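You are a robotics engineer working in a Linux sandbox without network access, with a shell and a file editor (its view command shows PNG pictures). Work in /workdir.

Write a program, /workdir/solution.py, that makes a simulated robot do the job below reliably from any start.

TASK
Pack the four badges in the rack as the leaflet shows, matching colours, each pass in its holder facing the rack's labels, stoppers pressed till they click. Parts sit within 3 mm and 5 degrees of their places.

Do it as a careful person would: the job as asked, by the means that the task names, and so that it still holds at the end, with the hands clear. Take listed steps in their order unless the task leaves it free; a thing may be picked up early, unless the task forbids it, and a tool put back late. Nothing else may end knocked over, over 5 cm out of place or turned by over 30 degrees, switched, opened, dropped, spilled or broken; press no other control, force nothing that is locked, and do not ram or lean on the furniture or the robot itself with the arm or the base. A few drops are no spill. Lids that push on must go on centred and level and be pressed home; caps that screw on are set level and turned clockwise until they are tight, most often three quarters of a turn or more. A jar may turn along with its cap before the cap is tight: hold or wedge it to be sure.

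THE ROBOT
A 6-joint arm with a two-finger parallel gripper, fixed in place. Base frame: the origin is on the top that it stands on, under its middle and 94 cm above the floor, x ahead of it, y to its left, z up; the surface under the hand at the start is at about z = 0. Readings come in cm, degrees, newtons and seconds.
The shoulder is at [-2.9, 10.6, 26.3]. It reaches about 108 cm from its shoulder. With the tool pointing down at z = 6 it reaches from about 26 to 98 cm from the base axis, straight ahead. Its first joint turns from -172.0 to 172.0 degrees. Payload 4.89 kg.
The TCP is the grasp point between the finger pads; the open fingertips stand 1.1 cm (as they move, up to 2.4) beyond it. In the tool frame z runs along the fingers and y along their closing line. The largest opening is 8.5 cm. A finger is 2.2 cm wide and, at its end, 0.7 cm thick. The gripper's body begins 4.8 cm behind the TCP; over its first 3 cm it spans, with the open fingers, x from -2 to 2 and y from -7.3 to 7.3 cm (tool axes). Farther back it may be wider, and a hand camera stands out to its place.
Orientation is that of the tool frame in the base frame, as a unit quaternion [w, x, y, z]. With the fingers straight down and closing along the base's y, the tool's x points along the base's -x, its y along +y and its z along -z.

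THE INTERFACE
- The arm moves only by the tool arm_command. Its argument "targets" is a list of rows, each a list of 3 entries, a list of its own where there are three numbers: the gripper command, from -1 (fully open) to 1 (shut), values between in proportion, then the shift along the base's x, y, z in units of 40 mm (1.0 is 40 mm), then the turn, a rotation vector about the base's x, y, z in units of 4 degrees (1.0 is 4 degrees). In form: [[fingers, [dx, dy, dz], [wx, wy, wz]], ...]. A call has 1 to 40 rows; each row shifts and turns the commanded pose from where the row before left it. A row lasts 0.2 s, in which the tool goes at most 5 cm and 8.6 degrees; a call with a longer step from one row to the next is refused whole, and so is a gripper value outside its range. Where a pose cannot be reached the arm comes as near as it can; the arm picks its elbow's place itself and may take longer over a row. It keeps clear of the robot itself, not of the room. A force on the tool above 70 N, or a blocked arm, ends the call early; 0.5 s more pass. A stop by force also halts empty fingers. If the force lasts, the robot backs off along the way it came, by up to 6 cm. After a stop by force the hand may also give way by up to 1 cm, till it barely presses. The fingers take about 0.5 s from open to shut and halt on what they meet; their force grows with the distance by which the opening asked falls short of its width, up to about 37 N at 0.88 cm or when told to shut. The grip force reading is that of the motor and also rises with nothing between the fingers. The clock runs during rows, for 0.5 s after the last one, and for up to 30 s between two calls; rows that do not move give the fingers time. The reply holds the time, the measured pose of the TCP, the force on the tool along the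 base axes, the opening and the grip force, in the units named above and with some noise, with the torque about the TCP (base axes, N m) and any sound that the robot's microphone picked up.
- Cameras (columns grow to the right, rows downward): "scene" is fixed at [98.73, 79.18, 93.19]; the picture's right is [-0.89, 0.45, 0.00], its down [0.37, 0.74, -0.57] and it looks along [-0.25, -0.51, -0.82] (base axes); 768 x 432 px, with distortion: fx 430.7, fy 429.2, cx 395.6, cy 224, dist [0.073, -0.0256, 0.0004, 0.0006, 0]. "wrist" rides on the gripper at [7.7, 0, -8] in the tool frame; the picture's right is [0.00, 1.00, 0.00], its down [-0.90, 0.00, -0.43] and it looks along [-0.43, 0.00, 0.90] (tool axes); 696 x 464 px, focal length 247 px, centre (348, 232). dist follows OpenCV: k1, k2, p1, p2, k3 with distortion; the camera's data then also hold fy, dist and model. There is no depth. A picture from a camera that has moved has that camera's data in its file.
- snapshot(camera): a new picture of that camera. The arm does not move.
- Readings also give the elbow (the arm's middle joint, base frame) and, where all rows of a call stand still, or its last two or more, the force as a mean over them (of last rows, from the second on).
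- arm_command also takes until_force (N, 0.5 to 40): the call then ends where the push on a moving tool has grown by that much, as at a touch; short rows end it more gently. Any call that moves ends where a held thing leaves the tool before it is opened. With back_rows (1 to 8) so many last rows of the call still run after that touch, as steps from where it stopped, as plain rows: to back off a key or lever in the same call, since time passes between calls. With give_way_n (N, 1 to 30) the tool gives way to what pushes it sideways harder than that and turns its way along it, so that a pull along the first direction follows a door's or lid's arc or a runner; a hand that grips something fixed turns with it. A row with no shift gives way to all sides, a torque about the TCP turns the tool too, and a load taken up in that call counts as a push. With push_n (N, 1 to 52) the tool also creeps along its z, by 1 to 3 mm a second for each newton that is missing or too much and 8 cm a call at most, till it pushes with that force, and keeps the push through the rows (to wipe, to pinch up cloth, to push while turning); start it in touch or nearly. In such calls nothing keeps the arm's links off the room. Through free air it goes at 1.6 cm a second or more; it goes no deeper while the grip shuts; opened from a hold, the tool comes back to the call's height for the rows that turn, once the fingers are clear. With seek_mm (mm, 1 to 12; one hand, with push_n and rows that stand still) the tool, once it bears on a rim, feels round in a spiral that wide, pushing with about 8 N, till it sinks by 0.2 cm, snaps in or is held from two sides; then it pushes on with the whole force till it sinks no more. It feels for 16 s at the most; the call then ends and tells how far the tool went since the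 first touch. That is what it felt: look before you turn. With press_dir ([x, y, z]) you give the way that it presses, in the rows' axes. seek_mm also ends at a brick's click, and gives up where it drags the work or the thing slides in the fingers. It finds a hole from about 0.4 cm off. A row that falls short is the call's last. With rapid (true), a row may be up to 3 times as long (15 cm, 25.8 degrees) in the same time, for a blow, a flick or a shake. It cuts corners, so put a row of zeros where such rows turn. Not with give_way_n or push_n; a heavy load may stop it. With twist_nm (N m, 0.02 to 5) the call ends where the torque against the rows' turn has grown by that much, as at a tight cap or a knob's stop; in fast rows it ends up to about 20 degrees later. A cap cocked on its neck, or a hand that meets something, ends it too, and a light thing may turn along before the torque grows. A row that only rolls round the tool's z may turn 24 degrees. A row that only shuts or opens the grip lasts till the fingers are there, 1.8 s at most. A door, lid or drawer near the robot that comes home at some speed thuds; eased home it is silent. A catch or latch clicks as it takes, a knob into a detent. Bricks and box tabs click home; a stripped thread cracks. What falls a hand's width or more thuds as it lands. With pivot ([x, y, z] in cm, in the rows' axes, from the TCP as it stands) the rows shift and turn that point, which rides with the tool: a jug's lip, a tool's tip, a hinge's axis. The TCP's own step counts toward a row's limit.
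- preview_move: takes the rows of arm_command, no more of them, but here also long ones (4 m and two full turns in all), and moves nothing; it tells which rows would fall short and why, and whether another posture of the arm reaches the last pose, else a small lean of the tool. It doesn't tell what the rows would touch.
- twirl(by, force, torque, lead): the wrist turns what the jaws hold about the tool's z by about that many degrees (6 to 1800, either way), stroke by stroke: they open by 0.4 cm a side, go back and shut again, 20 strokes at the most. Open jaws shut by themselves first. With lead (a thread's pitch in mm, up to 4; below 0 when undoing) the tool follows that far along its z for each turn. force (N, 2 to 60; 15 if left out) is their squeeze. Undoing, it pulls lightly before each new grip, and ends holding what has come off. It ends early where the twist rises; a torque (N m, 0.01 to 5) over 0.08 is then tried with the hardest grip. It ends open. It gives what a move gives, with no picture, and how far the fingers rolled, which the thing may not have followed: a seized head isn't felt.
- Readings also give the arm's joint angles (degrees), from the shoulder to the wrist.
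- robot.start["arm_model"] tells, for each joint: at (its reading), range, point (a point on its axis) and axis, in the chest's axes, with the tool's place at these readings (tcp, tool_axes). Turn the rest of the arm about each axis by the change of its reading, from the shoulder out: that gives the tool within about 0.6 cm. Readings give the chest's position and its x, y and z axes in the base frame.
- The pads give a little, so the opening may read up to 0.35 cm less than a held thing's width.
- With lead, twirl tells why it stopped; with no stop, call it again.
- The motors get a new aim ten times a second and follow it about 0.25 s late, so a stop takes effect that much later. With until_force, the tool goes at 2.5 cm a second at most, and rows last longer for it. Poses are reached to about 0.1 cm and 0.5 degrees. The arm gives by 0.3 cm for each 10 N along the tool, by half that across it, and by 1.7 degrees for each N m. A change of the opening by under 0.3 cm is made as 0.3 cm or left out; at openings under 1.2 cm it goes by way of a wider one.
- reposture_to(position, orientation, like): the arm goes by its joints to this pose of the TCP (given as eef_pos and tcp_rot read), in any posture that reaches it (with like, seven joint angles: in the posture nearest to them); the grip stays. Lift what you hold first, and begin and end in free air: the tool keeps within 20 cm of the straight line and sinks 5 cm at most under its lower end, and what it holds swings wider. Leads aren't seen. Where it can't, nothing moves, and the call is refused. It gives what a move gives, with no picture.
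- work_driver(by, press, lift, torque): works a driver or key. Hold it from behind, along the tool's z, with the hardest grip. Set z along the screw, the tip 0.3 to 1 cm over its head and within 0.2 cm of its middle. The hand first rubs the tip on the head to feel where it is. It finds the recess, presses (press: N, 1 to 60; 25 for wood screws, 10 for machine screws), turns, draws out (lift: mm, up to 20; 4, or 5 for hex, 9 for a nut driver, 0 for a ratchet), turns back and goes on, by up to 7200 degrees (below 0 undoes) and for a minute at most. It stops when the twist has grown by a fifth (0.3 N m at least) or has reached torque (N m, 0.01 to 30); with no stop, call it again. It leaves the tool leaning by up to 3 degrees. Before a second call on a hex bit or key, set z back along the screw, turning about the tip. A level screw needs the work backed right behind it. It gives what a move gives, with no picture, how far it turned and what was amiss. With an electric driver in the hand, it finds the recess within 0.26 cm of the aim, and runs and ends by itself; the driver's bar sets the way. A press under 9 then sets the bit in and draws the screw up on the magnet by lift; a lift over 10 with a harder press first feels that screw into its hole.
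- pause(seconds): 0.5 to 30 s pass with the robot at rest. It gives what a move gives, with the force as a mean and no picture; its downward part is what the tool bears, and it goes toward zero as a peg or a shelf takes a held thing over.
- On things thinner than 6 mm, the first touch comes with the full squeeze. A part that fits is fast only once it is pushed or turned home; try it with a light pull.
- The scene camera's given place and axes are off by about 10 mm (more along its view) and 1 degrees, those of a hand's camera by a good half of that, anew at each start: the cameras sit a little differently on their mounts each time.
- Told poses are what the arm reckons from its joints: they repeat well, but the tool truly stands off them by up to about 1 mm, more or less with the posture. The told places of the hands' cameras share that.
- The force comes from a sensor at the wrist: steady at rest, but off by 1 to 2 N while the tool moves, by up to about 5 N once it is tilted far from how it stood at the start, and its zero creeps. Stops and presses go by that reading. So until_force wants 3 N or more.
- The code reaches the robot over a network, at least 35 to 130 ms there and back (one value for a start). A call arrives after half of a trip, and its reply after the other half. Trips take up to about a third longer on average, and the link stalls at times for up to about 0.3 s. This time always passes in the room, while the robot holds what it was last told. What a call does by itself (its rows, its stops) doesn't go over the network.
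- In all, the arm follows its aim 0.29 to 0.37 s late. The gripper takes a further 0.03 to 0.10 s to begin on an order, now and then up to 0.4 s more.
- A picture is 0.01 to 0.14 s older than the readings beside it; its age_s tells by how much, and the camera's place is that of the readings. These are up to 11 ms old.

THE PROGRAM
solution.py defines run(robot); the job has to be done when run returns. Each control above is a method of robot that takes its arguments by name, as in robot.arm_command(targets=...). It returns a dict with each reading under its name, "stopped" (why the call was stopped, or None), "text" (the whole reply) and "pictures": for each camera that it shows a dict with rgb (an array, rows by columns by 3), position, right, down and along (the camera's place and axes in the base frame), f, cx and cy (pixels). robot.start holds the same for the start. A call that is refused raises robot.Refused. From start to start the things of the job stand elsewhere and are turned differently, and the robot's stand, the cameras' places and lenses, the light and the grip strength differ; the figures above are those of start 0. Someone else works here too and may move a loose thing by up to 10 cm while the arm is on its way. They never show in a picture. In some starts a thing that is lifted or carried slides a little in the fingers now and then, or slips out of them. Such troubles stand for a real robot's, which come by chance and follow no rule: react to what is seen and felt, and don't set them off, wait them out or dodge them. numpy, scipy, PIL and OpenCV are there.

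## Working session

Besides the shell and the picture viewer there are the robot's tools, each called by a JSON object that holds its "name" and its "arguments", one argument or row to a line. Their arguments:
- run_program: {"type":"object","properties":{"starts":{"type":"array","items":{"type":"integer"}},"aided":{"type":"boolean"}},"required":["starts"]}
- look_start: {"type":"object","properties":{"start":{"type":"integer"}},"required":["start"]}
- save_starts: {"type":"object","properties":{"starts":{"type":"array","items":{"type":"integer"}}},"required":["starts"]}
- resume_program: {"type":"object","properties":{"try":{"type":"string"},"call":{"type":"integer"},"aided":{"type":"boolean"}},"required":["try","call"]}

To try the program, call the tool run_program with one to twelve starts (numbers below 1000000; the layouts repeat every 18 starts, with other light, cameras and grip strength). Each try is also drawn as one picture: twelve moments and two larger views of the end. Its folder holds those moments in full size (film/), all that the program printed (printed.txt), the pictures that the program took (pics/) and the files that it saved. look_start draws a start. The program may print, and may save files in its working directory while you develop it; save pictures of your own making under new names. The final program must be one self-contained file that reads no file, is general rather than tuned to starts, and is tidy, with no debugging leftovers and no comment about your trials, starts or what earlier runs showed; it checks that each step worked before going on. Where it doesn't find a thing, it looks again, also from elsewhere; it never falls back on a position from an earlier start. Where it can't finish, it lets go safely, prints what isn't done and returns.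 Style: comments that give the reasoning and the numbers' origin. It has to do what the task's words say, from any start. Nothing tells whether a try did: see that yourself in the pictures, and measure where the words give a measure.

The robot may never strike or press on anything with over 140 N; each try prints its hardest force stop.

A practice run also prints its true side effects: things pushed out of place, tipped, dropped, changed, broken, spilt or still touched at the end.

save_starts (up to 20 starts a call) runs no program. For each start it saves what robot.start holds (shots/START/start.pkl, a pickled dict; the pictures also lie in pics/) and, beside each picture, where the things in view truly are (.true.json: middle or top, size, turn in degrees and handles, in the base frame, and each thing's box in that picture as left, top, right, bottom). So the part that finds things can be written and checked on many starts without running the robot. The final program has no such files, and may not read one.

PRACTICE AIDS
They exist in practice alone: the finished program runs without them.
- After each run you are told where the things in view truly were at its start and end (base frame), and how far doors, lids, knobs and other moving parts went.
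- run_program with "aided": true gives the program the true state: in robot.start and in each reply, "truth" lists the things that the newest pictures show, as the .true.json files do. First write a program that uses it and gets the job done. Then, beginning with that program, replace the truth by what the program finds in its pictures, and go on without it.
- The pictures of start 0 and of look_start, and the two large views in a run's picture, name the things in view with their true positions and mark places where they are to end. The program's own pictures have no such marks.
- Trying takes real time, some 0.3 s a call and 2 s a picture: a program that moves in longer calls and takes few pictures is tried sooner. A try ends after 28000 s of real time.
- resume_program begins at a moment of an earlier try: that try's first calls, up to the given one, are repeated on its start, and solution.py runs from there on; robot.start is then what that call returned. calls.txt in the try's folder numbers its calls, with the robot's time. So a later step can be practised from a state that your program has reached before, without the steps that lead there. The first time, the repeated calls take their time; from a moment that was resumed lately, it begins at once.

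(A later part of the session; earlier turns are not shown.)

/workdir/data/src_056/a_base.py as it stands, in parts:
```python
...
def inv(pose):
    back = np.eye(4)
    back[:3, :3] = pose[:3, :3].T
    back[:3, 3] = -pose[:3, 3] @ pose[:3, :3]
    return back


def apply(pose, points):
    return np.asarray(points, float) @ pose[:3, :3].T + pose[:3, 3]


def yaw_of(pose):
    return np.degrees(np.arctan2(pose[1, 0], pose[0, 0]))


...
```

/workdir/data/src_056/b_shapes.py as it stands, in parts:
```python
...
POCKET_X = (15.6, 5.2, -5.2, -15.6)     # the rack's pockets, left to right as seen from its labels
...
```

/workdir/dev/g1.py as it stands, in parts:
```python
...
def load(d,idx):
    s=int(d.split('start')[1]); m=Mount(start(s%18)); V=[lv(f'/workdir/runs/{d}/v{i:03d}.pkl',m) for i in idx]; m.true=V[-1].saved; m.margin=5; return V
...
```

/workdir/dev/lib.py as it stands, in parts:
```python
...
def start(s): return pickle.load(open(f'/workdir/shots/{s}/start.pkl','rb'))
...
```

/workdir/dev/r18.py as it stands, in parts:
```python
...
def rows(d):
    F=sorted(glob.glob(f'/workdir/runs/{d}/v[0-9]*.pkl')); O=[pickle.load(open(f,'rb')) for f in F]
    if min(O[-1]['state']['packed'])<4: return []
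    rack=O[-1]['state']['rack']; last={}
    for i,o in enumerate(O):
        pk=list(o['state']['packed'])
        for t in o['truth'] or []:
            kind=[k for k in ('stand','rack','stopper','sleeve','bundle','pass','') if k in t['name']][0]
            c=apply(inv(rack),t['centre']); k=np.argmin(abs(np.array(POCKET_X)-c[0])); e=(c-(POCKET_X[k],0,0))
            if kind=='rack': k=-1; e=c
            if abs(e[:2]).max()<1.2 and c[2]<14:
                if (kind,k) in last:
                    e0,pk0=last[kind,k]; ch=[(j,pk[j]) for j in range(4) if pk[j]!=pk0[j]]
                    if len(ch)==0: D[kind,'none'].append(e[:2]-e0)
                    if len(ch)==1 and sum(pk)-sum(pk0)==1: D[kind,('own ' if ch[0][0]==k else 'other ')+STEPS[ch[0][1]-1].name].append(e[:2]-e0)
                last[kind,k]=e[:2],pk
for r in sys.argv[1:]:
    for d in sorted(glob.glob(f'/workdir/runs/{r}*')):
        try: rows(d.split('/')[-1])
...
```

```bash
cd /workdir; cp solution.py data/final_058.py; python - <<'E'
import json,glob
for f in sorted(glob.glob('runs/058_start214/pics/*_wrist.json')):
    j=json.load(open(f))
    print(f[-14:-11], [round(x,1) for x in j['position']], {k:j[k] for k in j if k in('call','clock','time')})
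print(j)
E
sed -n 195,399p runs/058_start214/calls.txt | awk '{printf "%s:%s%s  ", $1, $2, ($4=="snapshot"?"*":"")}'
```

```text
000 [54.2, 4.0, 32.6] {}
004 [-1.7, 52.1, 66.0] {}
006 [25.3, 48.9, 66.0] {}
009 [47.2, 32.6, 66.0] {}
011 [58.0, 7.7, 65.9] {}
014 [89.2, 26.0, 40.0] {}
016 [78.3, 25.1, 40.0] {}
019 [79.2, 14.3, 39.9] {}
021 [90.0, 15.2, 39.9] {}
024 [54.9, -19.4, 66.0] {}
026 [38.6, -41.1, 65.9] {}
029 [90.5, 18.4, 24.9] {}
031 [79.6, 18.4, 25.0] {}
034 [79.5, 7.5, 25.0] {}
036 [90.4, 7.4, 25.0] {}
039 [94.4, -14.9, 29.3] {}
041 [66.2, -13.2, 29.3] {}
045 [73.3, -28.4, 26.0] {}
054 [85.0, 27.9, 34.3] {}
068 [75.8, -18.0, 25.8] {}
076 [85.1, 17.4, 34.3] {}
090 [80.8, -30.0, 26.0] {}
097 [85.1, 7.0, 34.2] {}
110 [83.2, -19.8, 26.0] {}
117 [85.1, -3.4, 34.3] {}
129 [67.4, 55.5, 29.2] {}
131 [88.5, 52.9, 38.4] {}
134 [74.0, 55.9, 38.3] {}
137 [77.9, 58.8, 24.8] {}
144 [85.0, 12.0, 34.9] {}
156 [78.1, 64.4, 27.1] {}
163 [85.0, 28.8, 37.3] {}
176 [85.8, 53.3, 27.5] {}
182 [85.0, 17.2, 37.7] {}
195 [76.9, 43.4, 16.1] {}
205 [80.6, 46.2, 21.9] {}
212 [85.0, 24.7, 32.1] {}
224 [70.7, 42.6, 16.2] {}
233 [84.5, 28.8, 29.2] {}
235 [55.9, 27.4, 29.2] {}
239 [67.6, 16.6, 22.9] {}
245 [85.1, 27.8, 35.0] {}
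268 [66.9, 24.3, 23.0] {}
274 [85.2, 7.0, 35.1] {}
296 [73.5, 17.0, 22.9] {}
303 [85.0, 17.4, 35.0] {}
325 [73.1, 24.6, 23.0] {}
331 [85.1, -3.4, 35.0] {}
354 [67.2, 9.2, 15.1] {}
360 [84.9, 27.8, 35.9] {}
368 [57.7, 9.0, 15.1] {}
375 [85.1, 17.3, 35.9] {}
383 [57.2, -15.1, 15.1] {}
392 [87.1, -4.5, 36.5] {}
394 [76.4, 3.5, 36.5] {}
396 [64.2, -2.0, 36.5] {}
398 [62.8, -15.2, 36.6] {}
400 [73.5, -23.0, 36.4] {}
402 [85.8, -17.7, 36.5] {}
404 [79.1, -2.0, 23.7] {}
407 [61.1, 3.2, 23.6] {}
409 [56.6, -15.2, 23.6] {}
411 [73.8, -20.1, 23.6] {}
414 [66.1, -10.8, 15.1] {}
420 [85.1, 7.0, 35.9] {}
429 [60.9, -12.6, 15.0] {}
435 [85.0, -3.4, 35.9] {}
{'position': [85.05, -3.38, 35.92], 'right': [-1.0, -0.0042, -0.0], 'down': [-0.0038, 0.903, 0.4296], 'along': [-0.0019, 0.4296, -0.903], 'f': 247.3, 'cx': 348.0, 'cy': 232.0, 'age_s': 0.122}
195:521.1  196:523.5  197:523.5*  198:527.4  199:527.4*  200:531.0  201:533.8  202:533.9*  203:536.3  204:540.2  205:541.8  206:544.3  207:547.1  208:547.2*  209:550.8  210:557.1  211:558.3  212:559.8  213:564.2  214:565.5  215:568.5  216:570.0  217:571.9  218:573.7  219:575.2  220:576.8  221:577.9  222:579.2  223:580.8  224:582.1  225:587.6  226:589.2  227:590.5  228:593.2  229:593.3*  230:595.8  231:599.8  232:601.3  233:603.9  234:606.4  235:606.5*  236:611.0  237:617.4  238:618.5  239:620.0  240:624.4  241:625.7  242:628.5  243:630.0  244:632.0  245:633.7  246:635.2  247:636.5  248:637.7  249:639.0  250:640.5  251:641.9  252:647.4  253:649.0  254:650.3  255:652.5  256:652.5*  257:655.1  258:659.0  259:660.3  260:662.9  261:665.0  262:665.1*  263:669.6  264:676.0  265:677.1  266:678.7  267:683.0  268:684.3  269:687.1  270:688.6  271:690.5  272:692.3  273:693.8  274:695.3  275:696.5  276:697.8  277:699.4  278:700.7  279:706.2  280:707.8  281:709.1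  282:711.3  283:711.6*  284:713.6  285:717.6  286:719.1  287:721.6  288:724.6  289:724.7*  290:728.7  291:735.0  292:736.2  293:737.7  294:742.1  295:743.4  296:746.1  297:747.7  298:749.6  299:751.5  300:753.1  301:754.4  302:755.5  303:756.9  304:758.4  305:759.8  306:765.3  307:766.8  308:768.2  309:772.5  310:772.6*  311:773.9  312:777.3  313:778.6  314:780.5  315:784.9  316:785.0*  317:791.5  318:795.6  319:799.9  320:801.2  321:802.6  322:803.7  323:807.9  324:808.0*  325:809.4  326:812.7  327:814.0  328:816.0  329:819.1  330:819.2*  331:825.4  332:829.5  333:833.8  334:835.1  335:836.5  336:837.6  337:842.8  338:842.9*  339:844.3  340:847.7  341:849.0  342:850.9  343:852.8  344:854.5  345:858.2  346:858.2*  347:860.7  348:860.8*  349:863.9  350:864.0*  351:866.9  352:867.0*  353:876.0  354:876.1*  355:878.6  356:878.6*  357:897.3  358:897.4*  359:906.7  360:906.7*  361:915.3  362:915.4*  363:918.5  364:918.5*  365:937.5  366:939.9  367:940.0*  368:941.4  369:944.7  370:946.1  371:948.0  372:951.0  373:951.0*  374:957.6  375:961.8  376:965.9  377:967.2  378:968.6  379:969.7  380:973.5  381:973.6*  382:975.0  383:978.3  384:979.6  385:981.6  386:984.4  387:984.4*  388:991.1  389:995.1  390:996.2  391:997.8  392:1001.3  393:1002.5  394:1004.0  395:1008.1  396:1012.6  397:1013.9  398:1015.2  399:1017.0  
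```

```bash
cd /workdir; cat > solution.py <<'E'
def run(robot):
    print(robot.start['eef_pos'], robot.start['width'])
    for cam in ('wrist', 'scene'):
        o = robot.snapshot(camera=cam)
        for t in o.get('truth') or []:
            if abs(t['centre'][0] - 85.1) < 1.5 and t['centre'][1] < 40:
                print(cam, t['name'], t['centre'], t['yaw'], t['tilt'])
E
```

```text
(no output)
```

{"name": "resume_program", "arguments": {
  "try": "058_start214",
  "call": 308,
  "aided": true
}}

```text
start 214: the program ran to its end; ended at 768 s after 2 calls; force stops 0; side effects: none; picture: runs/059_start214/film.png
truly, at the start (base frame, cm): clear badge sleeve middle [82.6, -22.5, 6.8], turned 77.0 degrees; orange lanyard bundle middle [77.3, 51.3, 6.2], turned 86.0 degrees; visitor pass middle [72.6, 32.4, 5.3], turned 93.0 degrees; clear badge sleeve middle [85.0, -12.2, 6.8], turned 77.0 degrees; black lanyard bundle middle [85.7, 50.7, 6.2], turned 86.0 degrees; staff pass middle [66.6, 32.1, 5.3], turned 93.0 degrees; clear badge sleeve middle [75.2, -20.7, 6.8], turned 77.0 degrees; blue lanyard bundle middle [77.9, 60.8, 6.2], turned 86.0 degrees; contractor pass middle [72.9, 24.8, 5.3], turned 93.0 degrees; clear badge sleeve middle [77.6, -10.4, 6.8], turned 77.0 degrees; green lanyard bundle middle [86.3, 60.3, 6.2], turned 86.0 degrees; press pass middle [67.2, 24.5, 5.3], turned 93.0 degrees; sleeve stopper middle [64.4, 13.0, 0.9], turned 30.0 degrees; sleeve stopper middle [66.0, -3.0, 0.9], turned 90.0 degrees; sleeve stopper middle [64.2, -17.8, 0.9], turned 159.0 degrees; sleeve stopper middle [74.8, 10.8, 0.9], turned -170.0 degrees
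truly, at the end (base frame, cm): clear badge sleeve middle [85.1, 14.8, 7.0], turned 90.0 degrees; orange lanyard bundle middle [85.1, 4.4, 6.7], turned 90.0 degrees; visitor pass middle [85.1, 4.4, 6.2], turned 90.0 degrees; clear badge sleeve middle [85.1, 4.4, 7.0], turned 90.0 degrees; black lanyard bundle middle [85.1, 14.8, 6.7], turned 91.0 degrees; staff pass middle [85.1, 14.8, 6.2], turned 91.0 degrees; clear badge sleeve middle [85.1, 35.6, 7.0], turned 90.0 degrees; blue lanyard bundle middle [85.0, 25.2, 6.7], turned 91.0 degrees; contractor pass middle [85.0, 25.2, 6.2], turned 90.0 degrees; clear badge sleeve middle [85.1, 25.3, 7.0], turned 90.0 degrees; green lanyard bundle middle [85.1, 35.8, 6.7], turned 90.0 degrees; press pass middle [85.1, 35.8, 6.2], turned 90.0 degrees; sleeve stopper middle [64.4, 13.0, 0.9], turned 30.0 degrees; sleeve stopper middle [66.0, -3.0, 0.9], turned 90.0 degrees; sleeve stopper middle [64.2, -17.8, 0.9], turned 159.0 degrees; sleeve stopper middle [74.8, 10.8, 0.9], turned -170.0 degrees
[85.01, 4.38, 20.26] 3.99
wrist clear badge sleeve [85.1, 14.8, 7.0] 90.0 0
wrist orange lanyard bundle [85.1, 4.4, 6.7] 90.0 0
wrist visitor pass [85.1, 4.4, 6.2] 90.0 0
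wrist clear badge sleeve [85.1, 4.4, 7.0] 90.0 0
wrist black lanyard bundle [85.1, 14.8, 6.7] 91.0 0
wrist staff pass [85.1, 14.8, 6.2] 91.0 0
wrist clear badge sleeve [85.1, 35.6, 7.0] 90.0 0
wrist blue lanyard bundle [85.0, 25.2, 6.7] 91.0 0
wrist contractor pass [85.0, 25.2, 6.2] 90.0 0
wrist clear badge sleeve [85.1, 25.3, 7.0] 90.0 0
wrist green lanyard bundle [85.1, 35.8, 6.7] 90.0 0
wrist press pass [85.1, 35.8, 6.2] 90.0 0
scene clear badge sleeve [85.1, 14.8, 7.0] 90.0 0
scene orange lanyard bundle [85.1, 4.4, 6.7] 90.0 0
scene visitor pass [85.1, 4.4, 6.2] 90.0 0
scene clear badge sleeve [85.1, 4.4, 7.0] 90.0 0
scene black lanyard bundle [85.1, 14.8, 6.7] 91.0 0
scene staff pass [85.1, 14.8, 6.2] 91.0 0
scene clear badge sleeve [85.1, 35.6, 7.0] 90.0 0
scene blue lanyard bundle [85.0, 25.2, 6.7] 91.0 0
scene contractor pass [85.0, 25.2, 6.2] 90.0 0
scene clear badge sleeve [85.1, 25.3, 7.0] 90.0 0
scene green lanyard bundle [85.1, 35.8, 6.7] 90.0 0
scene press pass [85.1, 35.8, 6.2] 90.0 0
```

```bash
cd /workdir/dev; cat > r16.py <<'E'
from g1 import *
def series(d):
    F=sorted(glob.glob(f'/workdir/runs/{d}/v[0-9]*.pkl')); O=[pickle.load(open(f,'rb')) for f in F]
    if min(O[-1]['state']['packed'])<4: return None
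    rack=O[-1]['state']['rack']; P={}
    for o in O:
        st=o['state']
        for t in o['truth'] or []:
            kind=[k for k in ('stand','rack','stopper','sleeve','bundle','pass','') if k in t['name']][0]
            c=apply(inv(rack),t['centre']); k=np.argmin(abs(np.array(POCKET_X)-c[0])); e=(c-(POCKET_X[k],0,0))
            if abs(e[:2]).max()<1.2 and c[2]<14 and st: P[kind,k,st['packed'][k]]=e[:2]
    return P
R=[]
for r in sys.argv[1:]:
    for d in sorted(glob.glob(f'/workdir/runs/{r}*')):
        d=d.split('/')[-1]
        try: P=series(d)
        except Exception as e: print(d,repr(e)); continue
        if P is None: continue
        for k in range(4):
            try: R.append((d,k,np.array([[P[s,k,n] for n in (2,3,4)] for s in('sleeve','bundle')])))
            except KeyError: pass
A=np.array([r[2] for r in R]); print(A.shape)
print('mean',A.mean(0).round(2).tolist()); print('sd',A.std(0).round(3).tolist())
D=A[:,:,2]-A[:,:,1]; print('stopper stage change sd',D.std(0).round(3).tolist())
for r,dd in zip(R,D):
    if abs(dd[1]).max()>.12 or np.linalg.norm(r[2][1,2])>.2: print(r[0],r[1],'sleeve',r[2][0].round(2).tolist(),'bundle',r[2][1].round(2).tolist())
E
python r16.py 055 056 057
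```

```text
(140, 2, 3, 2)
mean [[[0.03, 0.03], [0.03, 0.03], [0.04, 0.03]], [[0.04, 0.02], [0.02, 0.02], [0.02, 0.03]]]
sd [[[0.12, 0.091], [0.121, 0.09], [0.111, 0.094]], [[0.226, 0.095], [0.109, 0.079], [0.105, 0.097]]]
stopper stage change sd [[0.058, 0.057], [0.067, 0.053]]
055_start143 0 sleeve [[0.63, 0.16], [0.63, 0.16], [0.63, 0.06]] bundle [[0.63, 0.06], [0.43, 0.06], [0.33, 0.06]]
055_start143 1 sleeve [[0.53, 0.08], [0.53, 0.08], [0.53, 0.18]] bundle [[0.33, 0.08], [0.33, 0.08], [0.23, 0.18]]
055_start143 2 sleeve [[0.63, 0.09], [0.63, 0.09], [0.53, 0.09]] bundle [[0.73, 0.09], [0.63, 0.09], [0.53, 0.09]]
055_start143 3 sleeve [[0.63, 0.1], [0.63, 0.1], [0.63, 0.1]] bundle [[0.63, 0.2], [0.53, 0.1], [0.33, 0.2]]
055_start146 0 sleeve [[-0.03, 0.08], [-0.03, 0.08], [-0.03, 0.08]] bundle [[0.25, 0.22], [-0.1, 0.15], [-0.03, 0.22]]
055_start149 0 sleeve [[0.09, 0.06], [0.09, 0.06], [0.02, -0.01]] bundle [[0.09, 0.06], [0.09, 0.06], [-0.05, 0.06]]
055_start149 2 sleeve [[0.1, -0.12], [0.1, -0.12], [0.03, -0.05]] bundle [[0.18, 0.09], [0.1, 0.02], [-0.04, 0.02]]
055_start151 0 sleeve [[0.07, -0.13], [0.07, -0.13], [0.14, -0.06]] bundle [[-0.14, -0.06], [0.14, -0.06], [0.21, 0.01]]
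055_start151 2 sleeve [[0.08, -0.05], [0.08, -0.05], [0.15, 0.02]] bundle [[-0.13, 0.02], [0.15, 0.02], [0.22, 0.09]]
055_start153 0 sleeve [[-0.05, -0.03], [-0.05, -0.03], [-0.05, -0.03]] bundle [[0.02, 0.04], [0.02, 0.04], [0.02, 0.18]]
055_start158 0 sleeve [[0.13, 0.02], [0.13, 0.02], [0.13, 0.02]] bundle [[0.35, 0.09], [0.06, 0.09], [0.06, -0.05]]
055_start158 1 sleeve [[0.14, 0.1], [0.14, 0.1], [0.07, 0.03]] bundle [[-0.14, -0.04], [-0.14, -0.04], [-0.21, 0.03]]
055_start158 2 sleeve [[0.08, 0.11], [0.08, 0.11], [0.15, 0.04]] bundle [[0.29, 0.04], [0.15, 0.04], [0.22, -0.03]]
056_start173 3 sleeve [[0.11, 0.14], [0.11, 0.14], [0.04, 0.21]] bundle [[0.47, 0.21], [-0.17, 0.15], [-0.24, 0.22]]
056_start176 0 sleeve [[-0.08, 0.33], [-0.08, 0.33], [-0.01, 0.26]] bundle [[-0.01, 0.26], [-0.15, 0.26], [-0.08, 0.19]]
056_start176 2 sleeve [[-0.14, 0.17], [-0.14, 0.17], [0.0, 0.17]] bundle [[-0.07, 0.1], [-0.07, 0.1], [0.07, 0.1]]
056_start178 2 sleeve [[0.04, 0.22], [0.04, 0.22], [0.04, 0.32]] bundle [[0.04, 0.22], [0.04, 0.22], [0.14, 0.22]]
056_start178 3 sleeve [[-0.06, 0.29], [0.04, 0.29], [-0.06, 0.39]] bundle [[-0.26, 0.39], [0.04, 0.29], [0.04, 0.39]]
057_start177 0 sleeve [[0.04, -0.01], [0.04, -0.01], [0.14, -0.01]] bundle [[0.14, -0.11], [0.14, -0.01], [0.24, -0.01]]
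057_start182 0 sleeve [[-0.14, -0.05], [-0.14, -0.05], [0.0, -0.05]] bundle [[-0.35, 0.03], [-0.07, 0.02], [0.07, 0.02]]
057_start182 2 sleeve [[-0.13, 0.0], [-0.13, 0.0], [-0.06, 0.07]] bundle [[-0.06, -0.07], [0.01, -0.0], [0.16, -0.0]]
057_start182 3 sleeve [[-0.12, -0.05], [-0.12, -0.05], [-0.05, 0.02]] bundle [[0.09, 0.02], [0.02, -0.05], [0.02, 0.09]]
057_start185 3 sleeve [[0.03, -0.14], [0.03, -0.14], [0.03, -0.14]] bundle [[-0.32, -0.07], [0.03, -0.14], [0.17, -0.14]]
057_start194 1 sleeve [[0.1, -0.04], [0.1, -0.04], [0.18, 0.03]] bundle [[0.1, -0.04], [0.18, -0.11], [0.25, -0.04]]
057_start196 0 sleeve [[0.03, 0.07], [0.03, 0.07], [0.13, 0.07]] bundle [[0.13, 0.07], [0.13, 0.07], [0.23, 0.07]]
057_start196 3 sleeve [[0.03, 0.06], [0.03, 0.06], [0.03, 0.16]] bundle [[0.33, 0.16], [0.13, 0.06], [0.13, 0.16]]
057_start207 0 sleeve [[0.07, 0.03], [0.07, 0.03], [-0.07, 0.03]] bundle [[0.28, -0.04], [-0.07, 0.03], [-0.22, 0.03]]
057_start207 2 sleeve [[-0.06, 0.09], [-0.06, 0.09], [0.01, 0.16]] bundle [[0.22, 0.09], [0.08, 0.09], [0.15, 0.16]]
057_start207 3 sleeve [[-0.06, 0.19], [-0.06, 0.19], [0.01, 0.12]] bundle [[-0.27, 0.12], [0.01, 0.12], [0.08, 0.19]]
```

{"name": "resume_program", "arguments": {
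  "try": "058_start214",
  "call": 391,
  "aided": true
}}

```text
start 214: the program ran to its end; ended at 1000 s after 2 calls; force stops 0; side effects: none; picture: runs/060_start214/film.png
truly, at the start (base frame, cm): clear badge sleeve middle [82.6, -22.5, 6.8], turned 77.0 degrees; orange lanyard bundle middle [77.3, 51.3, 6.2], turned 86.0 degrees; visitor pass middle [72.6, 32.4, 5.3], turned 93.0 degrees; clear badge sleeve middle [85.0, -12.2, 6.8], turned 77.0 degrees; black lanyard bundle middle [85.7, 50.7, 6.2], turned 86.0 degrees; staff pass middle [66.6, 32.1, 5.3], turned 93.0 degrees; clear badge sleeve middle [75.2, -20.7, 6.8], turned 77.0 degrees; blue lanyard bundle middle [77.9, 60.8, 6.2], turned 86.0 degrees; contractor pass middle [72.9, 24.8, 5.3], turned 93.0 degrees; clear badge sleeve middle [77.6, -10.4, 6.8], turned 77.0 degrees; green lanyard bundle middle [86.3, 60.3, 6.2], turned 86.0 degrees; press pass middle [67.2, 24.5, 5.3], turned 93.0 degrees; sleeve stopper middle [64.4, 13.0, 0.9], turned 30.0 degrees; sleeve stopper middle [66.0, -3.0, 0.9], turned 90.0 degrees; sleeve stopper middle [64.2, -17.8, 0.9], turned 159.0 degrees; sleeve stopper middle [74.8, 10.8, 0.9], turned -170.0 degrees
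truly, at the end (base frame, cm): clear badge sleeve middle [85.1, 14.8, 7.0], turned 90.0 degrees; orange lanyard bundle middle [85.1, 4.4, 6.7], turned 90.0 degrees; visitor pass middle [85.1, 4.4, 6.2], turned 90.0 degrees; clear badge sleeve middle [85.1, 4.4, 7.0], turned 90.0 degrees; black lanyard bundle middle [85.1, 14.8, 6.7], turned 91.0 degrees; staff pass middle [85.1, 14.8, 6.2], turned 91.0 degrees; clear badge sleeve middle [85.2, 35.6, 7.0], turned 90.0 degrees; blue lanyard bundle middle [85.1, 25.2, 6.7], turned 91.0 degrees; contractor pass middle [85.1, 25.2, 6.2], turned 91.0 degrees; clear badge sleeve middle [85.1, 25.3, 7.0], turned 90.0 degrees; green lanyard bundle middle [85.1, 35.8, 6.7], turned 90.0 degrees; press pass middle [85.1, 35.8, 6.2], turned 90.0 degrees; sleeve stopper middle [85.1, 25.3, 13.1], turned 90.0 degrees; sleeve stopper middle [66.0, -3.0, 0.9], turned 90.0 degrees; sleeve stopper middle [79.4, 4.6, 1.0], turned 74.0 degrees; sleeve stopper middle [85.2, 35.6, 13.1], turned -90.0 degrees
[87.93, 13.14, 19.69] 0.0
wrist clear badge sleeve [85.1, 14.8, 7.0] 90.0 0
wrist orange lanyard bundle [85.1, 4.4, 6.7] 90.0 0
wrist visitor pass [85.1, 4.4, 6.2] 90.0 0
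wrist clear badge sleeve [85.1, 4.4, 7.0] 90.0 0
wrist black lanyard bundle [85.1, 14.8, 6.7] 91.0 0
wrist staff pass [85.1, 14.8, 6.2] 91.0 0
wrist clear badge sleeve [85.2, 35.6, 7.0] 90.0 0
wrist blue lanyard bundle [85.1, 25.2, 6.7] 91.0 0
wrist contractor pass [85.1, 25.2, 6.2] 91.0 0
wrist clear badge sleeve [85.1, 25.3, 7.0] 90.0 0
wrist green lanyard bundle [85.1, 35.8, 6.7] 90.0 0
wrist press pass [85.1, 35.8, 6.2] 90.0 0
wrist sleeve stopper [85.1, 25.3, 13.1] 90.0 0
wrist sleeve stopper [85.2, 35.6, 13.1] -90.0 0
scene clear badge sleeve [85.1, 14.8, 7.0] 90.0 0
scene orange lanyard bundle [85.1, 4.4, 6.7] 90.0 0
scene visitor pass [85.1, 4.4, 6.2] 90.0 0
scene clear badge sleeve [85.1, 4.4, 7.0] 90.0 0
scene black lanyard bundle [85.1, 14.8, 6.7] 91.0 0
scene staff pass [85.1, 14.8, 6.2] 91.0 0
scene clear badge sleeve [85.2, 35.6, 7.0] 90.0 0
scene blue lanyard bundle [85.1, 25.2, 6.7] 91.0 0
scene contractor pass [85.1, 25.2, 6.2] 91.0 0
scene clear badge sleeve [85.1, 25.3, 7.0] 90.0 0
scene green lanyard bundle [85.1, 35.8, 6.7] 90.0 0
scene press pass [85.1, 35.8, 6.2] 90.0 0
scene sleeve stopper [85.1, 25.3, 13.1] 90.0 0
scene sleeve stopper [85.2, 35.6, 13.1] -90.0 0
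```

```bash
cd /workdir; cp data/final_058.py solution.py; cd dev; cat > r17.py <<'E'
from g1 import *
def series(d):
    F=sorted(glob.glob(f'/workdir/runs/{d}/v[0-9]*.pkl')); O=[pickle.load(open(f,'rb')) for f in F]
    if min(O[-1]['state']['packed'])<4: return None
    rack=O[-1]['state']['rack']; P={}; Rk=[]
    for o in O:
        st=o['state']
        for t in o['truth'] or []:
            kind=[k for k in ('stand','rack','stopper','sleeve','bundle','pass','') if k in t['name']][0]
            if kind=='rack': Rk.append(tuple(t['centre'][:2])+(t['yaw'],))
            c=apply(inv(rack),t['centre']); k=np.argmin(abs(np.array(POCKET_X)-c[0])); e=(c-(POCKET_X[k],0,0))
            if abs(e[:2]).max()<1.2 and c[2]<14 and st: P[kind,k,st['packed'][k]]=e[:2]
    if len(set(Rk))>1: print(d,'rack moved',set(Rk)); return None
    return P, apply(inv(rack),Rk[-1][:2]+(0,))[:2], (Rk[-1][2]-yaw_of(rack)+90)%180-90, Rk[-1]
R=[]
for r in sys.argv[1:]:
    for d in sorted(glob.glob(f'/workdir/runs/{r}*')):
        d=d.split('/')[-1]
        try: S=series(d)
        except Exception as e: print(d,repr(e)); continue
        if S is None: continue
        P,rk,dy,raw=S
        try:
            a=np.array([[[P[s,k,n]-rk-(0,np.radians(dy)*POCKET_X[k]) for n in (3,4)] for s in('sleeve','bundle','pass')] for k in range(4)])
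        except KeyError as e: print(d,'missing',e); continue
        R.append(a); print(d,raw,'est err',(-rk).round(2),round(dy,2),'| sleeve',a[:,0,0,0].round(2),'bundle',a[:,1,0,0].round(2),'end',a[:,1,1,0].round(2), 'y',a[:,1,1,1].round(2))
A=np.array(R); print(A.shape)
print('mean',A.mean((0,1)).round(3).tolist()); print('sd',A.std((0,1)).round(3).tolist())
print('run mean sd',A.mean(1).std(0).round(3).tolist()); print('within',(A-A.mean(1,keepdims=True)).std((0,1)).round(3).tolist())
rel=A[:,:,1,1]-A[:,:,0,1]; print('bundle-sleeve sd',rel.std((0,1)),'max',np.sort(np.linalg.norm(rel,axis=-1).ravel())[-8:].round(2))
print('bundle max',np.sort(np.linalg.norm(A[:,:,1,1],axis=-1).ravel())[-8:].round(2)); print('pass max',np.sort(np.linalg.norm(A[:,:,2,1],axis=-1).ravel())[-8:].round(2))
E
python r17.py 055 056 057
```

```text
055_start142 IndexError('list index out of range')
055_start143 IndexError('list index out of range')
055_start144 IndexError('list index out of range')
055_start146 IndexError('list index out of range')
055_start149 IndexError('list index out of range')
055_start151 IndexError('list index out of range')
055_start153 IndexError('list index out of range')
055_start157 IndexError('list index out of range')
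055_start158 IndexError('list index out of range')
055_start163 IndexError('list index out of range')
055_start166 IndexError('list index out of range')
056_start167 IndexError('list index out of range')
056_start168 missing ('pass', 2, 4)
056_start170 IndexError('list index out of range')
056_start172 IndexError('list index out of range')
056_start173 IndexError('list index out of range')
056_start174 IndexError('list index out of range')
056_start176 IndexError('list index out of range')
056_start178 IndexError('list index out of range')
056_start179 IndexError('list index out of range')
056_start181 IndexError('list index out of range')
056_start183 IndexError('list index out of range')
056_start189 IndexError('list index out of range')
057_start175 IndexError('list index out of range')
057_start177 IndexError('list index out of range')
057_start180 IndexError('list index out of range')
057_start182 IndexError('list index out of range')
057_start184 IndexError('list index out of range')
057_start185 IndexError('list index out of range')
057_start187 IndexError('list index out of range')
057_start194 IndexError('list index out of range')
057_start196 IndexError('list index out of range')
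057_start199 IndexError('list index out of range')
057_start201 IndexError('list index out of range')
057_start207 IndexError('list index out of range')
(0,)Traceback (most recent call last):
  File "/workdir/dev/r17.py", line 28, in <module>
    print('mean',A.mean((0,1)).round(3).tolist()); print('sd',A.std((0,1)).round(3).tolist())
                 ~~~~~~^^^^^^^
    rcount = _count_reduce_items(arr, axis, keepdims=keepdims, where=where)
    items *= arr.shape[mu.normalize_axis_index(ax, arr.ndim)]
                       ~~~~~~~~~~~~~~~~~~~~~~~^^^^^^^^^^^^^^
numpy.exceptions.AxisError: axis 1 is out of bounds for array of dimension 1
```

```bash
cd /workdir/dev; python - <<'E'
s=open('r17.py').read()
s=s.replace("    if len(set(Rk))>1","""    if not Rk:
        y=round(yaw_of(rack)/45)*45
        S=np.array([apply(rack,(POCKET_X[k]+P[s,k,n][0],P[s,k,n][1],0))[:2] for k in range(4) for s,n in (('sleeve',3),('sleeve',4),('stopper',4))]).mean(0)
        Rk=[(round(S[0],2),round(S[1],2),y)]
    if len(set(Rk))>1""")
open('r17.py','w').write(s)
E
python r17.py 055 056 057
```

```text
055_start142 (np.float64(85.17), np.float64(20.0), -90) est err [ 0.04 -0.04] 0.01 | sleeve [ 0.1  0.  -0.1  0. ] bundle [-0.   0.  -0.1 -0. ] end [-0.  -0.  -0.1 -0.1] y [0.03 0.03 0.03 0.03]
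055_start143 (np.float64(80.13), np.float64(25.04), -90) est err [-0.59 -0.11] -0.07 | sleeve [ 0.04 -0.06  0.04  0.04] bundle [-0.16 -0.26  0.04 -0.06] end [-0.26 -0.36 -0.06 -0.26] y [-0.03  0.07 -0.03  0.07]
055_start144 (np.float64(80.1), np.float64(30.0), -90) est err [ 0.03 -0.04] 0.2 | sleeve [-0. -0.  0.  0.] bundle [-0. -0. -0. -0.] end [-0.  -0.  -0.  -0.1] y [0.1 0.1 0.1 0.1]
055_start146 (np.float64(74.38), np.float64(38.99), -45) est err [-0.01 -0.05] 0.05 | sleeve [-0.04  0.04  0.05 -0.02] bundle [-0.11 -0.03 -0.1  -0.02] end [-0.04 -0.03 -0.17 -0.02] y [ 0.16 -0.05  0.02 -0.05]
055_start149 (np.float64(88.5), np.float64(-24.81), -135) est err [-0.07  0.03] 0.11 | sleeve [0.02 0.03 0.03 0.11] bundle [ 0.02 -0.05  0.03  0.04] end [-0.12 -0.05 -0.11 -0.03] y [0.06 0.06 0.06 0.06]
055_start151 (np.float64(74.36), np.float64(46.03), -45) est err [-0.13  0.  ] -0.23 | sleeve [-0.07  0.01 -0.05 -0.05] bundle [ 0.01  0.01  0.02 -0.05] end [ 0.08  0.01  0.09 -0.05] y [ 0.08 -0.06  0.08  0.01]
055_start153 (np.float64(81.43), np.float64(-24.82), -135) est err [0.01 0.06] 0.24 | sleeve [-0.04 -0.03  0.05 -0.02] bundle [ 0.03  0.04 -0.03  0.05] end [ 0.03  0.04 -0.03  0.05] y [0.18 0.11 0.11 0.11]
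055_start157 (np.float64(85.13), np.float64(29.91), -90) est err [-0.02  0.01] 0.06 | sleeve [-0.09  0.01  0.01  0.01] bundle [ 0.01  0.01  0.01 -0.09] end [ 0.01  0.01  0.01 -0.09] y [-0.03  0.07 -0.03  0.07]
055_start158 (np.float64(67.26), np.float64(38.96), -45) est err [-0.11 -0.05] -0.05 | sleeve [ 0.03  0.03 -0.03 -0.03] bundle [-0.04 -0.25  0.04 -0.17] end [-0.04 -0.32  0.11 -0.1 ] y [-0.08 -0.01 -0.08  0.06]
055_start163 (np.float64(85.12), np.float64(20.0), -90) est err [-0.05 -0.06] -0.01 | sleeve [-0. -0. -0. -0.] bundle [-0.1 -0.1 -0.1 -0.1] end [ 0.  -0.1 -0.1 -0. ] y [ 0.08  0.08  0.08 -0.02]
055_start166 (np.float64(45.08), np.float64(-19.9), 0) est err [-0.09 -0.03] 0.12 | sleeve [-0.08 -0.08  0.02  0.02] bundle [-0.18 -0.08 -0.08 -0.08] end [-0.08 -0.08 -0.08 -0.08] y [-0. -0. -0. -0.]
056_start167 (np.float64(88.49), np.float64(-24.83), -135) est err [-0.04 -0.09] -0.11 | sleeve [ 0.07  0.    0.08 -0.06] bundle [-0.   -0.07  0.01  0.02] end [-0.   -0.07 -0.06  0.02] y [-0.08 -0.08 -0.16 -0.16]
056_start168 missing ('pass', 2, 4)
056_start170 (np.float64(85.1), np.float64(20.0), -90) est err [-0.02  0.03] 0.01 | sleeve [-0. -0.  0.  0.] bundle [-0.   0.1  0.1  0. ] end [ 0.   0.1  0.  -0.1] y [-0.1  0.   0.  -0. ]
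056_start172 (np.float64(80.12), np.float64(20.0), -90) est err [-0.01 -0.09] -0.11 | sleeve [ 0. -0. -0.  0.] bundle [ 0.1 -0.   0.1 -0. ] end [ 0.1 -0.  -0.  -0.1] y [-0.02 -0.02 -0.02 -0.02]
056_start173 (np.float64(74.36), np.float64(-46.01), -135) est err [-0.03 -0.1 ] -0.35 | sleeve [ 0.06  0.07 -0.07  0.08] bundle [-0.01 -0.    0.   -0.2 ] end [-0.01 -0.07  0.   -0.27] y [-0.05  0.09 -0.05  0.02]
056_start174 (np.float64(40.15), np.float64(45.07), -90) est err [0.   0.09] 0.11 | sleeve [-0.03 -0.03  0.07  0.07] bundle [0.07 0.07 0.07 0.07] end [ 0.17  0.07 -0.03 -0.03] y [ 0.15  0.05  0.05 -0.05]
056_start176 (np.float64(67.26), np.float64(38.94), -45) est err [ 0.02 -0.19] 0.25 | sleeve [-0.06 -0.05 -0.12  0.03] bundle [-0.13  0.02 -0.05 -0.04] end [-0.06  0.02  0.1  -0.04] y [-0.07 -0.07 -0.07 -0.  ]
056_start178 (np.float64(85.15), np.float64(20.02), -90) est err [-0.02 -0.23] -0.38 | sleeve [0.02 0.02 0.02 0.02] bundle [0.02 0.02 0.02 0.02] end [0.02 0.02 0.12 0.02] y [-0.05 -0.05 -0.05  0.05]
056_start179 (np.float64(80.11), np.float64(25.0), -90) est err [ 0.03 -0.05] -0.14 | sleeve [-0. -0.  0.  0.] bundle [-0.  -0.  -0.1 -0. ] end [-0.   0.1 -0.  -0. ] y [-0.01 -0.01 -0.11 -0.11]
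056_start181 (np.float64(85.13), np.float64(20.0), -90) est err [-0.  -0.1] 0.01 | sleeve [ 0.1  0.  -0.1 -0. ] bundle [-0.1  0.   0.   0. ] end [-0.1  0.   0.   0. ] y [-0.13 -0.03 -0.03 -0.03]
056_start183 (np.float64(75.11), np.float64(-20.1), -90) est err [-0.08  0.09] -0.24 | sleeve [-0. -0.  0.  0.] bundle [-0.1 -0.1 -0.1 -0.1] end [-0.1 -0.1 -0.1 -0.1] y [ 0.09 -0.01 -0.01 -0.01]
056_start189 (np.float64(81.41), np.float64(-24.83), -135) est err [ 0.05 -0.09] -0.07 | sleeve [-0.06  0.02 -0.12  0.03] bundle [ 0.08 -0.05  0.02  0.1 ] end [ 0.01 -0.05  0.09  0.1 ] y [ 0.04 -0.1  -0.17 -0.1 ]
057_start175 (np.float64(85.14), np.float64(30.0), -90) est err [-0.03 -0.16] -0.2 | sleeve [-0. -0.  0. -0.] bundle [-0. -0. -0. -0.] end [-0. -0. -0. -0.] y [-0.04 -0.14 -0.04 -0.04]
057_start177 (np.float64(75.08), np.float64(20.0), -90) est err [-0.04  0.01] -0.06 | sleeve [0. 0. 0. 0.] bundle [0.1 0.  0.  0.1] end [ 0.2 -0.1  0.  -0. ] y [ 0.02  0.02  0.02 -0.18]
057_start180 (np.float64(80.11), np.float64(30.01), -90) est err [ 0.01 -0.03] -0.06 | sleeve [-0.09  0.01  0.01  0.01] bundle [0.01 0.11 0.11 0.11] end [0.11 0.11 0.11 0.01] y [-0.01  0.09 -0.01 -0.01]
057_start182 (np.float64(74.34), np.float64(38.98), -45) est err [ 0.05 -0.  ] -0.13 | sleeve [-0.09 -0.01 -0.08 -0.07] bundle [-0.02 -0.15  0.07  0.07] end [ 0.13 -0.08  0.21  0.07] y [ 0.06  0.06 -0.01  0.06]
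057_start184 (np.float64(45.05), np.float64(-19.9), 0) est err [-0.    0.07] -0.03 | sleeve [-0.05 -0.05 -0.05 -0.05] bundle [-0.05 -0.05 -0.05 -0.05] end [-0.05  0.05  0.05 -0.05] y [-0.1 -0.  -0.   0. ]
057_start185 (np.float64(88.48), np.float64(-24.85), -135) est err [-0.04  0.04] 0.29 | sleeve [ 0.05 -0.02 -0.01 -0.01] bundle [-0.02 -0.02 -0.08 -0.01] end [ 0.05 -0.09 -0.01  0.14] y [-0.02 -0.09 -0.09 -0.02]
057_start187 (np.float64(74.35), np.float64(46.05), -45) est err [0.08 0.03] -0.03 | sleeve [ 0.03 -0.04  0.04 -0.03] bundle [ 0.1  -0.04  0.04 -0.03] end [0.17 0.03 0.04 0.04] y [-0.   -0.07 -0.   -0.07]
057_start194 (np.float64(67.28), np.float64(38.99), -45) est err [-0.14 -0.02] -0.12 | sleeve [ 0.03 -0.03 -0.1   0.05] bundle [-0.11  0.04  0.05 -0.02] end [-0.18  0.11  0.05 -0.02] y [ 0.02 -0.05 -0.05 -0.05]
057_start196 (np.float64(85.17), np.float64(19.93), -90) est err [-0.1  -0.08] -0.17 | sleeve [-0.07  0.03  0.03 -0.07] bundle [ 0.03  0.03 -0.07  0.03] end [ 0.13  0.03 -0.07  0.03] y [ 0.03 -0.07  0.03  0.03]
057_start199 (np.float64(85.1), np.float64(20.0), -90) est err [0.   0.04] 0.04 | sleeve [-0. -0.  0.  0.] bundle [-0.  -0.1  0.   0. ] end [-0.  -0.1 -0.1  0. ] y [ 0.1 -0.  -0.   0. ]
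057_start201 (np.float64(75.11), np.float64(-20.05), -90) est err [0.01 0.  ] -0.12 | sleeve [-0.05 -0.05  0.05  0.05] bundle [-0.05 -0.05 -0.05  0.05] end [ 0.05  0.05 -0.05 -0.05] y [-0.01  0.09 -0.11 -0.11]
057_start207 (np.float64(81.4), np.float64(-24.83), -135) est err [ 0.01 -0.09] -0.16 | sleeve [ 0.08  0.08 -0.05 -0.05] bundle [-0.06  0.01  0.09  0.02] end [-0.21  0.01  0.16  0.09] y [-0.02 -0.02  0.05  0.05]
(34, 4, 3, 2, 2)
mean [[[-0.004, -0.002], [0.003, 0.001]], [[-0.015, -0.012], [-0.013, -0.004]], [[-0.008, -0.017], [-0.009, 0.003]]]
sd [[[0.046, 0.044], [0.035, 0.032]], [[0.071, 0.06], [0.095, 0.069]], [[0.084, 0.067], [0.106, 0.071]]]
run mean sd [[[0.023, 0.023], [0.011, 0.012]], [[0.05, 0.047], [0.062, 0.05]], [[0.049, 0.052], [0.066, 0.051]]]
within [[[0.04, 0.037], [0.033, 0.03]], [[0.051, 0.037], [0.072, 0.048]], [[0.069, 0.042], [0.083, 0.049]]]
bundle-sleeve sd [0.09 0.07] max [0.22 0.22 0.22 0.28 0.28 0.3  0.3  0.32]
bundle max [0.21 0.21 0.23 0.26 0.27 0.28 0.32 0.37]
pass max [0.22 0.23 0.23 0.27 0.27 0.32 0.36 0.37]
```

```bash
cd /workdir; awk '/== take stopper/{f=1} f' runs/057_start207/log.txt | cut -c1-220 | head -120
```

```text
== take stopper [59.99, -10.18, 157.61] pocket 3 lean 0.0
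  cmd 2  912.1 [70.38, -35.89, 20.24] F [-0.5, -0.5, -0.6] [0.09, -0.08, 0.01] w 4.0 0.0  
      lag [-0.0, -0.02, -0.02] [-0.0, 0.02, 0.02]
  cmd 22  917.2 [59.94, -10.15, 7.1] F [-0.2, -0.8, 0.1] [0.13, -0.06, 0.03] w 4.0 0.1  
      lag [-0.05, 0.03, -0.02] [0.09, -0.13, -0.1]
look 100 hover [59.96, -10.18, 7.13]
stopper check [-0.1, -0.11, 0.25] 0.67
TRUE to take sleeve stopper off [0.03, -0.0, 0.05] yaw 0.1 tilt 0 [0.0, 1.7]
  cmd 2  918.7 [60.13, -10.08, 6.6] F [-0.5, -0.3, 0.0] [0.05, -0.09, 0.04] w 4.0 0.1  
      lag [0.01, 0.03, -0.01] [0.09, -0.14, -0.35]
  cmd 13 {'until_force': 5} 922.0 [60.12, -10.1, 3.18] F [-0.3, -0.5, 0.7] [0.08, -0.05, 0.03] w 4.0 0.1  
      lag [-0.01, 0.01, 0.02] [0.11, -0.02, 0.12]
  cmd 2  923.3 [60.12, -10.1, 3.19] F [-0.2, -0.6, 0.7] [0.1, -0.07, 0.03] w 2.12 40.8  
      lag [-0.0, 0.01, 0.03] [0.05, -0.13, 0.08]
look 101 gripped stopper [60.11, -10.13, 3.23]
TRUE gripped sleeve stopper off [0.03, 0.01, 0.05] yaw 0.0 tilt 0 [0.0, 1.7]
  cmd 6  925.2 [60.12, -10.13, 9.19] F [-0.4, -0.6, -0.7] [0.11, -0.07, 0.01] w 2.12 41.1  
      lag [-0.0, -0.03, 0.02] [0.06, 0.03, 0.05]
  cmd 16  929.1 [92.26, -13.76, 27.9] F [-0.7, -0.5, -0.2] [0.09, -0.12, 0.03] w 2.08 40.8  
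      lag [-0.03, -0.06, -0.09] [-0.07, 0.06, 0.05]
look 102 over pocket [92.28, -13.78, 27.95]
TRUE carried sleeve stopper off [0.07, -0.01, -0.26] yaw -0.4 tilt 0 [24.5, 26.2]
check [-0.01, 0.08, -0.16] 106 0.91
  cmd 21 {'until_force': 6} 935.7 [92.36, -13.75, 18.02] F [-0.3, -0.7, 0.0] [0.12, -0.06, 0.03] w 2.08 40.2  
      lag [-0.03, 0.03, 0.03] [-0.02, -0.04, 0.11]
   foot (0, 0, 14.8) [-0.01, -0.04, 14.83]
  cmd 17 {'until_force': 4} 939.6 [92.43, -13.79, 16.01] F [-0.3, -0.2, 1.6] [0.02, -0.04, 0.03] w 2.08 40.6 stopped in row 17: touch 
   foot (0, 0, 12.450000000000001) [-0.02, 0.03, 12.82]
  cmd 2  940.7 [92.43, -13.77, 17.16] F [-0.5, -0.7, -0.4] [0.11, -0.07, 0.01] w 2.08 41.7  
      lag [0.04, 0.01, -0.05] [-0.02, -0.04, 0.1]
  cmd 4 {'until_force': 6} 942.2 [93.07, -14.46, 18.02] F [-0.5, -0.2, -0.3] [0.04, -0.08, 0.02] w 2.08 40.9  
      lag [0.04, -0.04, 0.03] [-0.02, -0.05, 0.11]
   foot (0, 0.9, 14.8) [-0.0, 0.96, 14.83]
  cmd 18 {'until_force': 4} 945.5 [93.07, -14.45, 16.47] F [-0.6, -0.3, 1.4] [0.04, -0.09, 0.04] w 2.08 40.6 stopped in row 14: touch 
   foot (0, 0.9, 12.4) [-0.0, 0.95, 13.28]
! gauge 0.48
  cmd 2  946.6 [93.1, -14.46, 17.49] F [-0.3, -0.3, -0.3] [0.07, -0.05, 0.01] w 2.08 40.9  
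      lag [0.07, -0.03, 0.02] [-0.02, -0.04, 0.09]
  cmd 4 {'until_force': 6} 948.1 [92.39, -13.74, 18.42] F [-0.4, -0.2, -0.2] [0.06, -0.07, 0.02] w 2.08 40.7  
      lag [0.0, 0.05, -0.05] [-0.07, 0.06, 0.1]
   foot (0, 0, 14.8) [-0.03, -0.03, 14.75]
  cmd 17 {'until_force': 4} 952.1 [92.39, -13.76, 16.1] F [-0.1, -0.5, 0.2] [0.09, -0.05, 0.02] w 2.08 40.6  
      lag [0.0, 0.02, -0.02] [-0.02, -0.05, 0.11]
   foot (0, 0, 12.450000000000001) [-0.02, -0.01, 12.43]
  cmd 27 {'until_force': 28} 956.5 [92.51, -13.8, 15.88] F [-0.7, -0.3, 3.4] [0.07, -0.06, 0.02] w 2.08 41.0 stopped in row 19: touch snap
  cmd 2  957.8 [92.4, -13.84, 15.77] F [-0.2, -0.3, 0.3] [0.07, -0.05, 0.02] w 4.0 0.0  
      lag [0.01, -0.07, -0.11] [0.2, 0.06, 0.07]
  cmd 3  959.0 [92.42, -13.79, 19.73] F [-0.3, -0.3, 0.0] [0.06, -0.05, 0.02] w 3.96 0.1  
      lag [0.03, 0.01, -0.06] [0.13, 0.04, 0.05]
look 103 placed stopper [92.43, -13.83, 19.75]
TRUE placed True sleeve stopper off [0.01, 0.02, 0.05] yaw -0.2 tilt 0 [12.2, 13.9]
== take stopper [47.04, -30.67, 18.03] pocket 2 lean 0.0
  cmd 2  960.3 [92.42, -13.79, 19.72] F [-0.4, -0.6, 0.0] [0.09, -0.07, 0.01] w 3.96 0.0  
      lag [0.02, 0.0, -0.05] [0.09, 0.03, 0.03]
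  cmd 21  965.2 [47.0, -30.62, 7.11] F [-0.5, -0.6, 0.7] [0.09, -0.09, 0.04] w 3.96 0.1  
      lag [-0.04, 0.05, -0.01] [0.1, 0.13, -0.2]
look 104 hover [47.02, -30.65, 7.13]
stopper check [0.06, 0.12, 0.16] 0.98
TRUE to take sleeve stopper off [-0.08, -0.04, 0.05] yaw -0.2 tilt 0 [0.0, 1.7]
  cmd 2  966.7 [47.09, -30.5, 6.55] F [-0.5, -0.4, 0.5] [0.06, -0.1, 0.02] w 3.96 0.0  
      lag [0.02, 0.05, -0.06] [0.09, 0.13, 0.11]
  cmd 13 {'until_force': 5} 970.0 [47.0, -30.59, 3.14] F [-0.6, -0.6, 0.2] [0.11, -0.11, 0.02] w 3.96 0.0  
      lag [-0.06, -0.05, -0.02] [0.09, 0.13, 0.11]
  cmd 2  971.2 [47.0, -30.58, 3.14] F [-0.4, -0.5, 0.3] [0.08, -0.08, 0.02] w 2.12 40.5  
      lag [-0.04, -0.02, -0.02] [0.06, 0.09, 0.07]
look 105 gripped stopper [47.02, -30.62, 3.15]
TRUE gripped sleeve stopper off [-0.08, -0.02, 0.05] yaw -0.3 tilt 0 [0.0, 1.7]
  cmd 6  973.2 [47.0, -30.56, 9.15] F [-0.4, -0.4, -0.7] [0.06, -0.07, 0.02] w 2.12 40.8  
      lag [-0.03, 0.0, -0.0] [0.04, 0.06, 0.05]
  cmd 14  976.7 [85.01, -21.18, 27.92] F [-0.5, -0.8, -0.1] [0.13, -0.1, 0.03] w 2.12 40.4  
      lag [0.0, 0.03, -0.02] [-0.06, -0.37, -0.26]
look 106 over pocket [85.05, -21.21, 27.93]
TRUE carried sleeve stopper off [-0.03, -0.07, 0.07] yaw 0.1 tilt 0 [24.8, 26.5]
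check [0.03, -0.03, 0.08] 125 0.99
  cmd 21 {'until_force': 6} 983.6 [84.98, -21.21, 17.92] F [-0.3, -0.5, 0.8] [0.09, -0.06, 0.04] w 2.08 40.7  
      lag [0.02, -0.01, -0.02] [0.01, -0.21, 0.13]
   foot (0, 0, 14.8) [0.01, -0.03, 14.78]
  cmd 17 {'until_force': 4} 987.7 [84.98, -21.23, 15.62] F [-0.3, -0.4, 1.2] [0.09, -0.05, 0.01] w 2.08 41.4  
      lag [0.01, -0.04, 0.03] [-0.32, 0.27, 0.12]
   foot (0, 0, 12.450000000000001) [-0.03, -0.04, 12.48]
  cmd 27 {'until_force': 28} 991.9 [85.06, -21.21, 15.33] F [-0.6, -0.2, 3.4] [0.11, -0.08, 0.01] w 2.08 41.2 stopped in row 18: touch snap
  cmd 2  993.2 [85.01, -21.22, 15.22] F [-0.1, -0.6, 0.4] [0.1, -0.03, 0.02] w 3.96 0.1  
      lag [0.04, -0.01, -0.11] [-0.04, -0.24, -0.02]
  cmd 3  994.5 [85.0, -21.23, 19.2] F [-0.5, -0.5, -0.2] [0.08, -0.08, 0.0] w 3.96 0.0  
      lag [0.02, -0.02, -0.04] [-0.13, -0.21, -0.01]
look 107 placed stopper [85.02, -21.25, 19.22]
TRUE placed True sleeve stopper off [0.02, -0.1, 0.05] yaw -0.3 tilt 0 [12.2, 13.9]
== take stopper [55.4, -22.24, 97.3] pocket 1 lean 0.0
  cmd 2  995.7 [84.99, -21.23, 19.19] F [-0.6, -0.6, 0.0] [0.09, -0.1, 0.01] w 3.96 0.1  
      lag [0.0, -0.01, -0.04] [0.02, -0.09, -0.01]
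  cmd 16  999.6 [55.43, -22.23, 7.06] F [-0.7, -0.6, 0.5] [0.1, -0.12, 0.03] w 3.96 0.0  
      lag [0.03, 0.01, -0.06] [-0.09, 0.08, -0.01]
look 108 hover [55.43, -22.25, 7.11]
stopper check [0.09, 0.02, -0.02] 0.9
TRUE to take sleeve stopper off [-0.05, -0.02, 0.05] yaw -0.3 tilt 0 [0.0, 1.7]
  cmd 2  1001.0 [55.4, -22.11, 6.54] F [-0.7, -0.6, 1.0] [0.09, -0.11, 0.04] w 3.96 0.0  
      lag [0.02, 0.04, -0.07] [-0.09, 0.07, 0.02]
  cmd 13 {'until_force': 5} 1004.3 [55.4, -22.16, 3.18] F [-0.8, -0.5, 0.8] [0.07, -0.12, 0.03] w 3.96 0.0  
      lag [0.02, -0.01, 0.01] [-0.09, 0.08, 0.01]
  cmd 2  1005.6 [55.4, -22.17, 3.19] F [-0.6, -0.8, 1.1] [0.11, -0.1, 0.02] w 2.12 41.5  
      lag [0.02, -0.02, 0.02] [0.02, 0.14, 0.01]
look 109 gripped stopper [55.42, -22.16, 3.17]
TRUE gripped sleeve stopper off [0.04, -0.02, 0.05] yaw -0.3 tilt 0 [0.0, 1.7]
  cmd 6  1007.5 [55.39, -22.11, 9.18] F [0.0, -0.4, -0.3] [0.06, -0.01, 0.01] w 2.08 40.7  
      lag [0.0, 0.05, 0.0] [0.01, 0.09, 0.0]
  cmd 11  1010.4 [77.68, -28.54, 27.94] F [-0.8, -0.8, -0.3] [0.12, -0.13, 0.02] w 2.08 40.8  
      lag [0.0, 0.01, -0.05] [-0.18, -0.18, 0.13]
look 110 over pocket [77.66, -28.58, 27.92]
TRUE carried sleeve stopper off [0.02, 0.02, 0.0] yaw 0.6 tilt 0 [24.8, 26.5]
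check [-0.01, -0.03, -0.07] 113 0.85
  cmd 21 {'until_force': 6} 1017.5 [77.63, -28.51, 18.01] F [-0.6, -0.5, 0.6] [0.09, -0.09, 0.02] w 2.08 41.0  
      lag [-0.03, 0.01, 0.02] [-0.18, -0.18, -0.17]
   foot (0, 0, 14.8) [-0.02, 0.01, 14.82]
  cmd 17 {'until_force': 4} 1021.6 [77.65, -28.52, 15.63] F [-0.3, -0.1, 0.8] [0.02, -0.07, 0.02] w 2.08 41.1  
      lag [-0.01, -0.0, -0.01] [-0.18, -0.18, -0.16]
   foot (0, 0, 12.450000000000001) [-0.01, -0.01, 12.44]
  cmd 27 {'until_force': 28} 1025.8 [77.78, -28.6, 15.35] F [-0.9, -1.0, 3.6] [0.09, -0.06, 0.03] w 2.08 40.6 stopped in row 18: touch snap
  cmd 2  1027.0 [77.65, -28.52, 15.26] F [-0.5, -0.5, 0.3] [0.08, -0.07, 0.01] w 3.96 0.1  
      lag [-0.01, -0.0, -0.09] [0.11, 0.22, -0.11]
  cmd 3  1028.3 [77.65, -28.53, 19.23] F [-0.4, -0.3, -0.5] [0.05, -0.08, 0.01] w 3.96 0.0  
```

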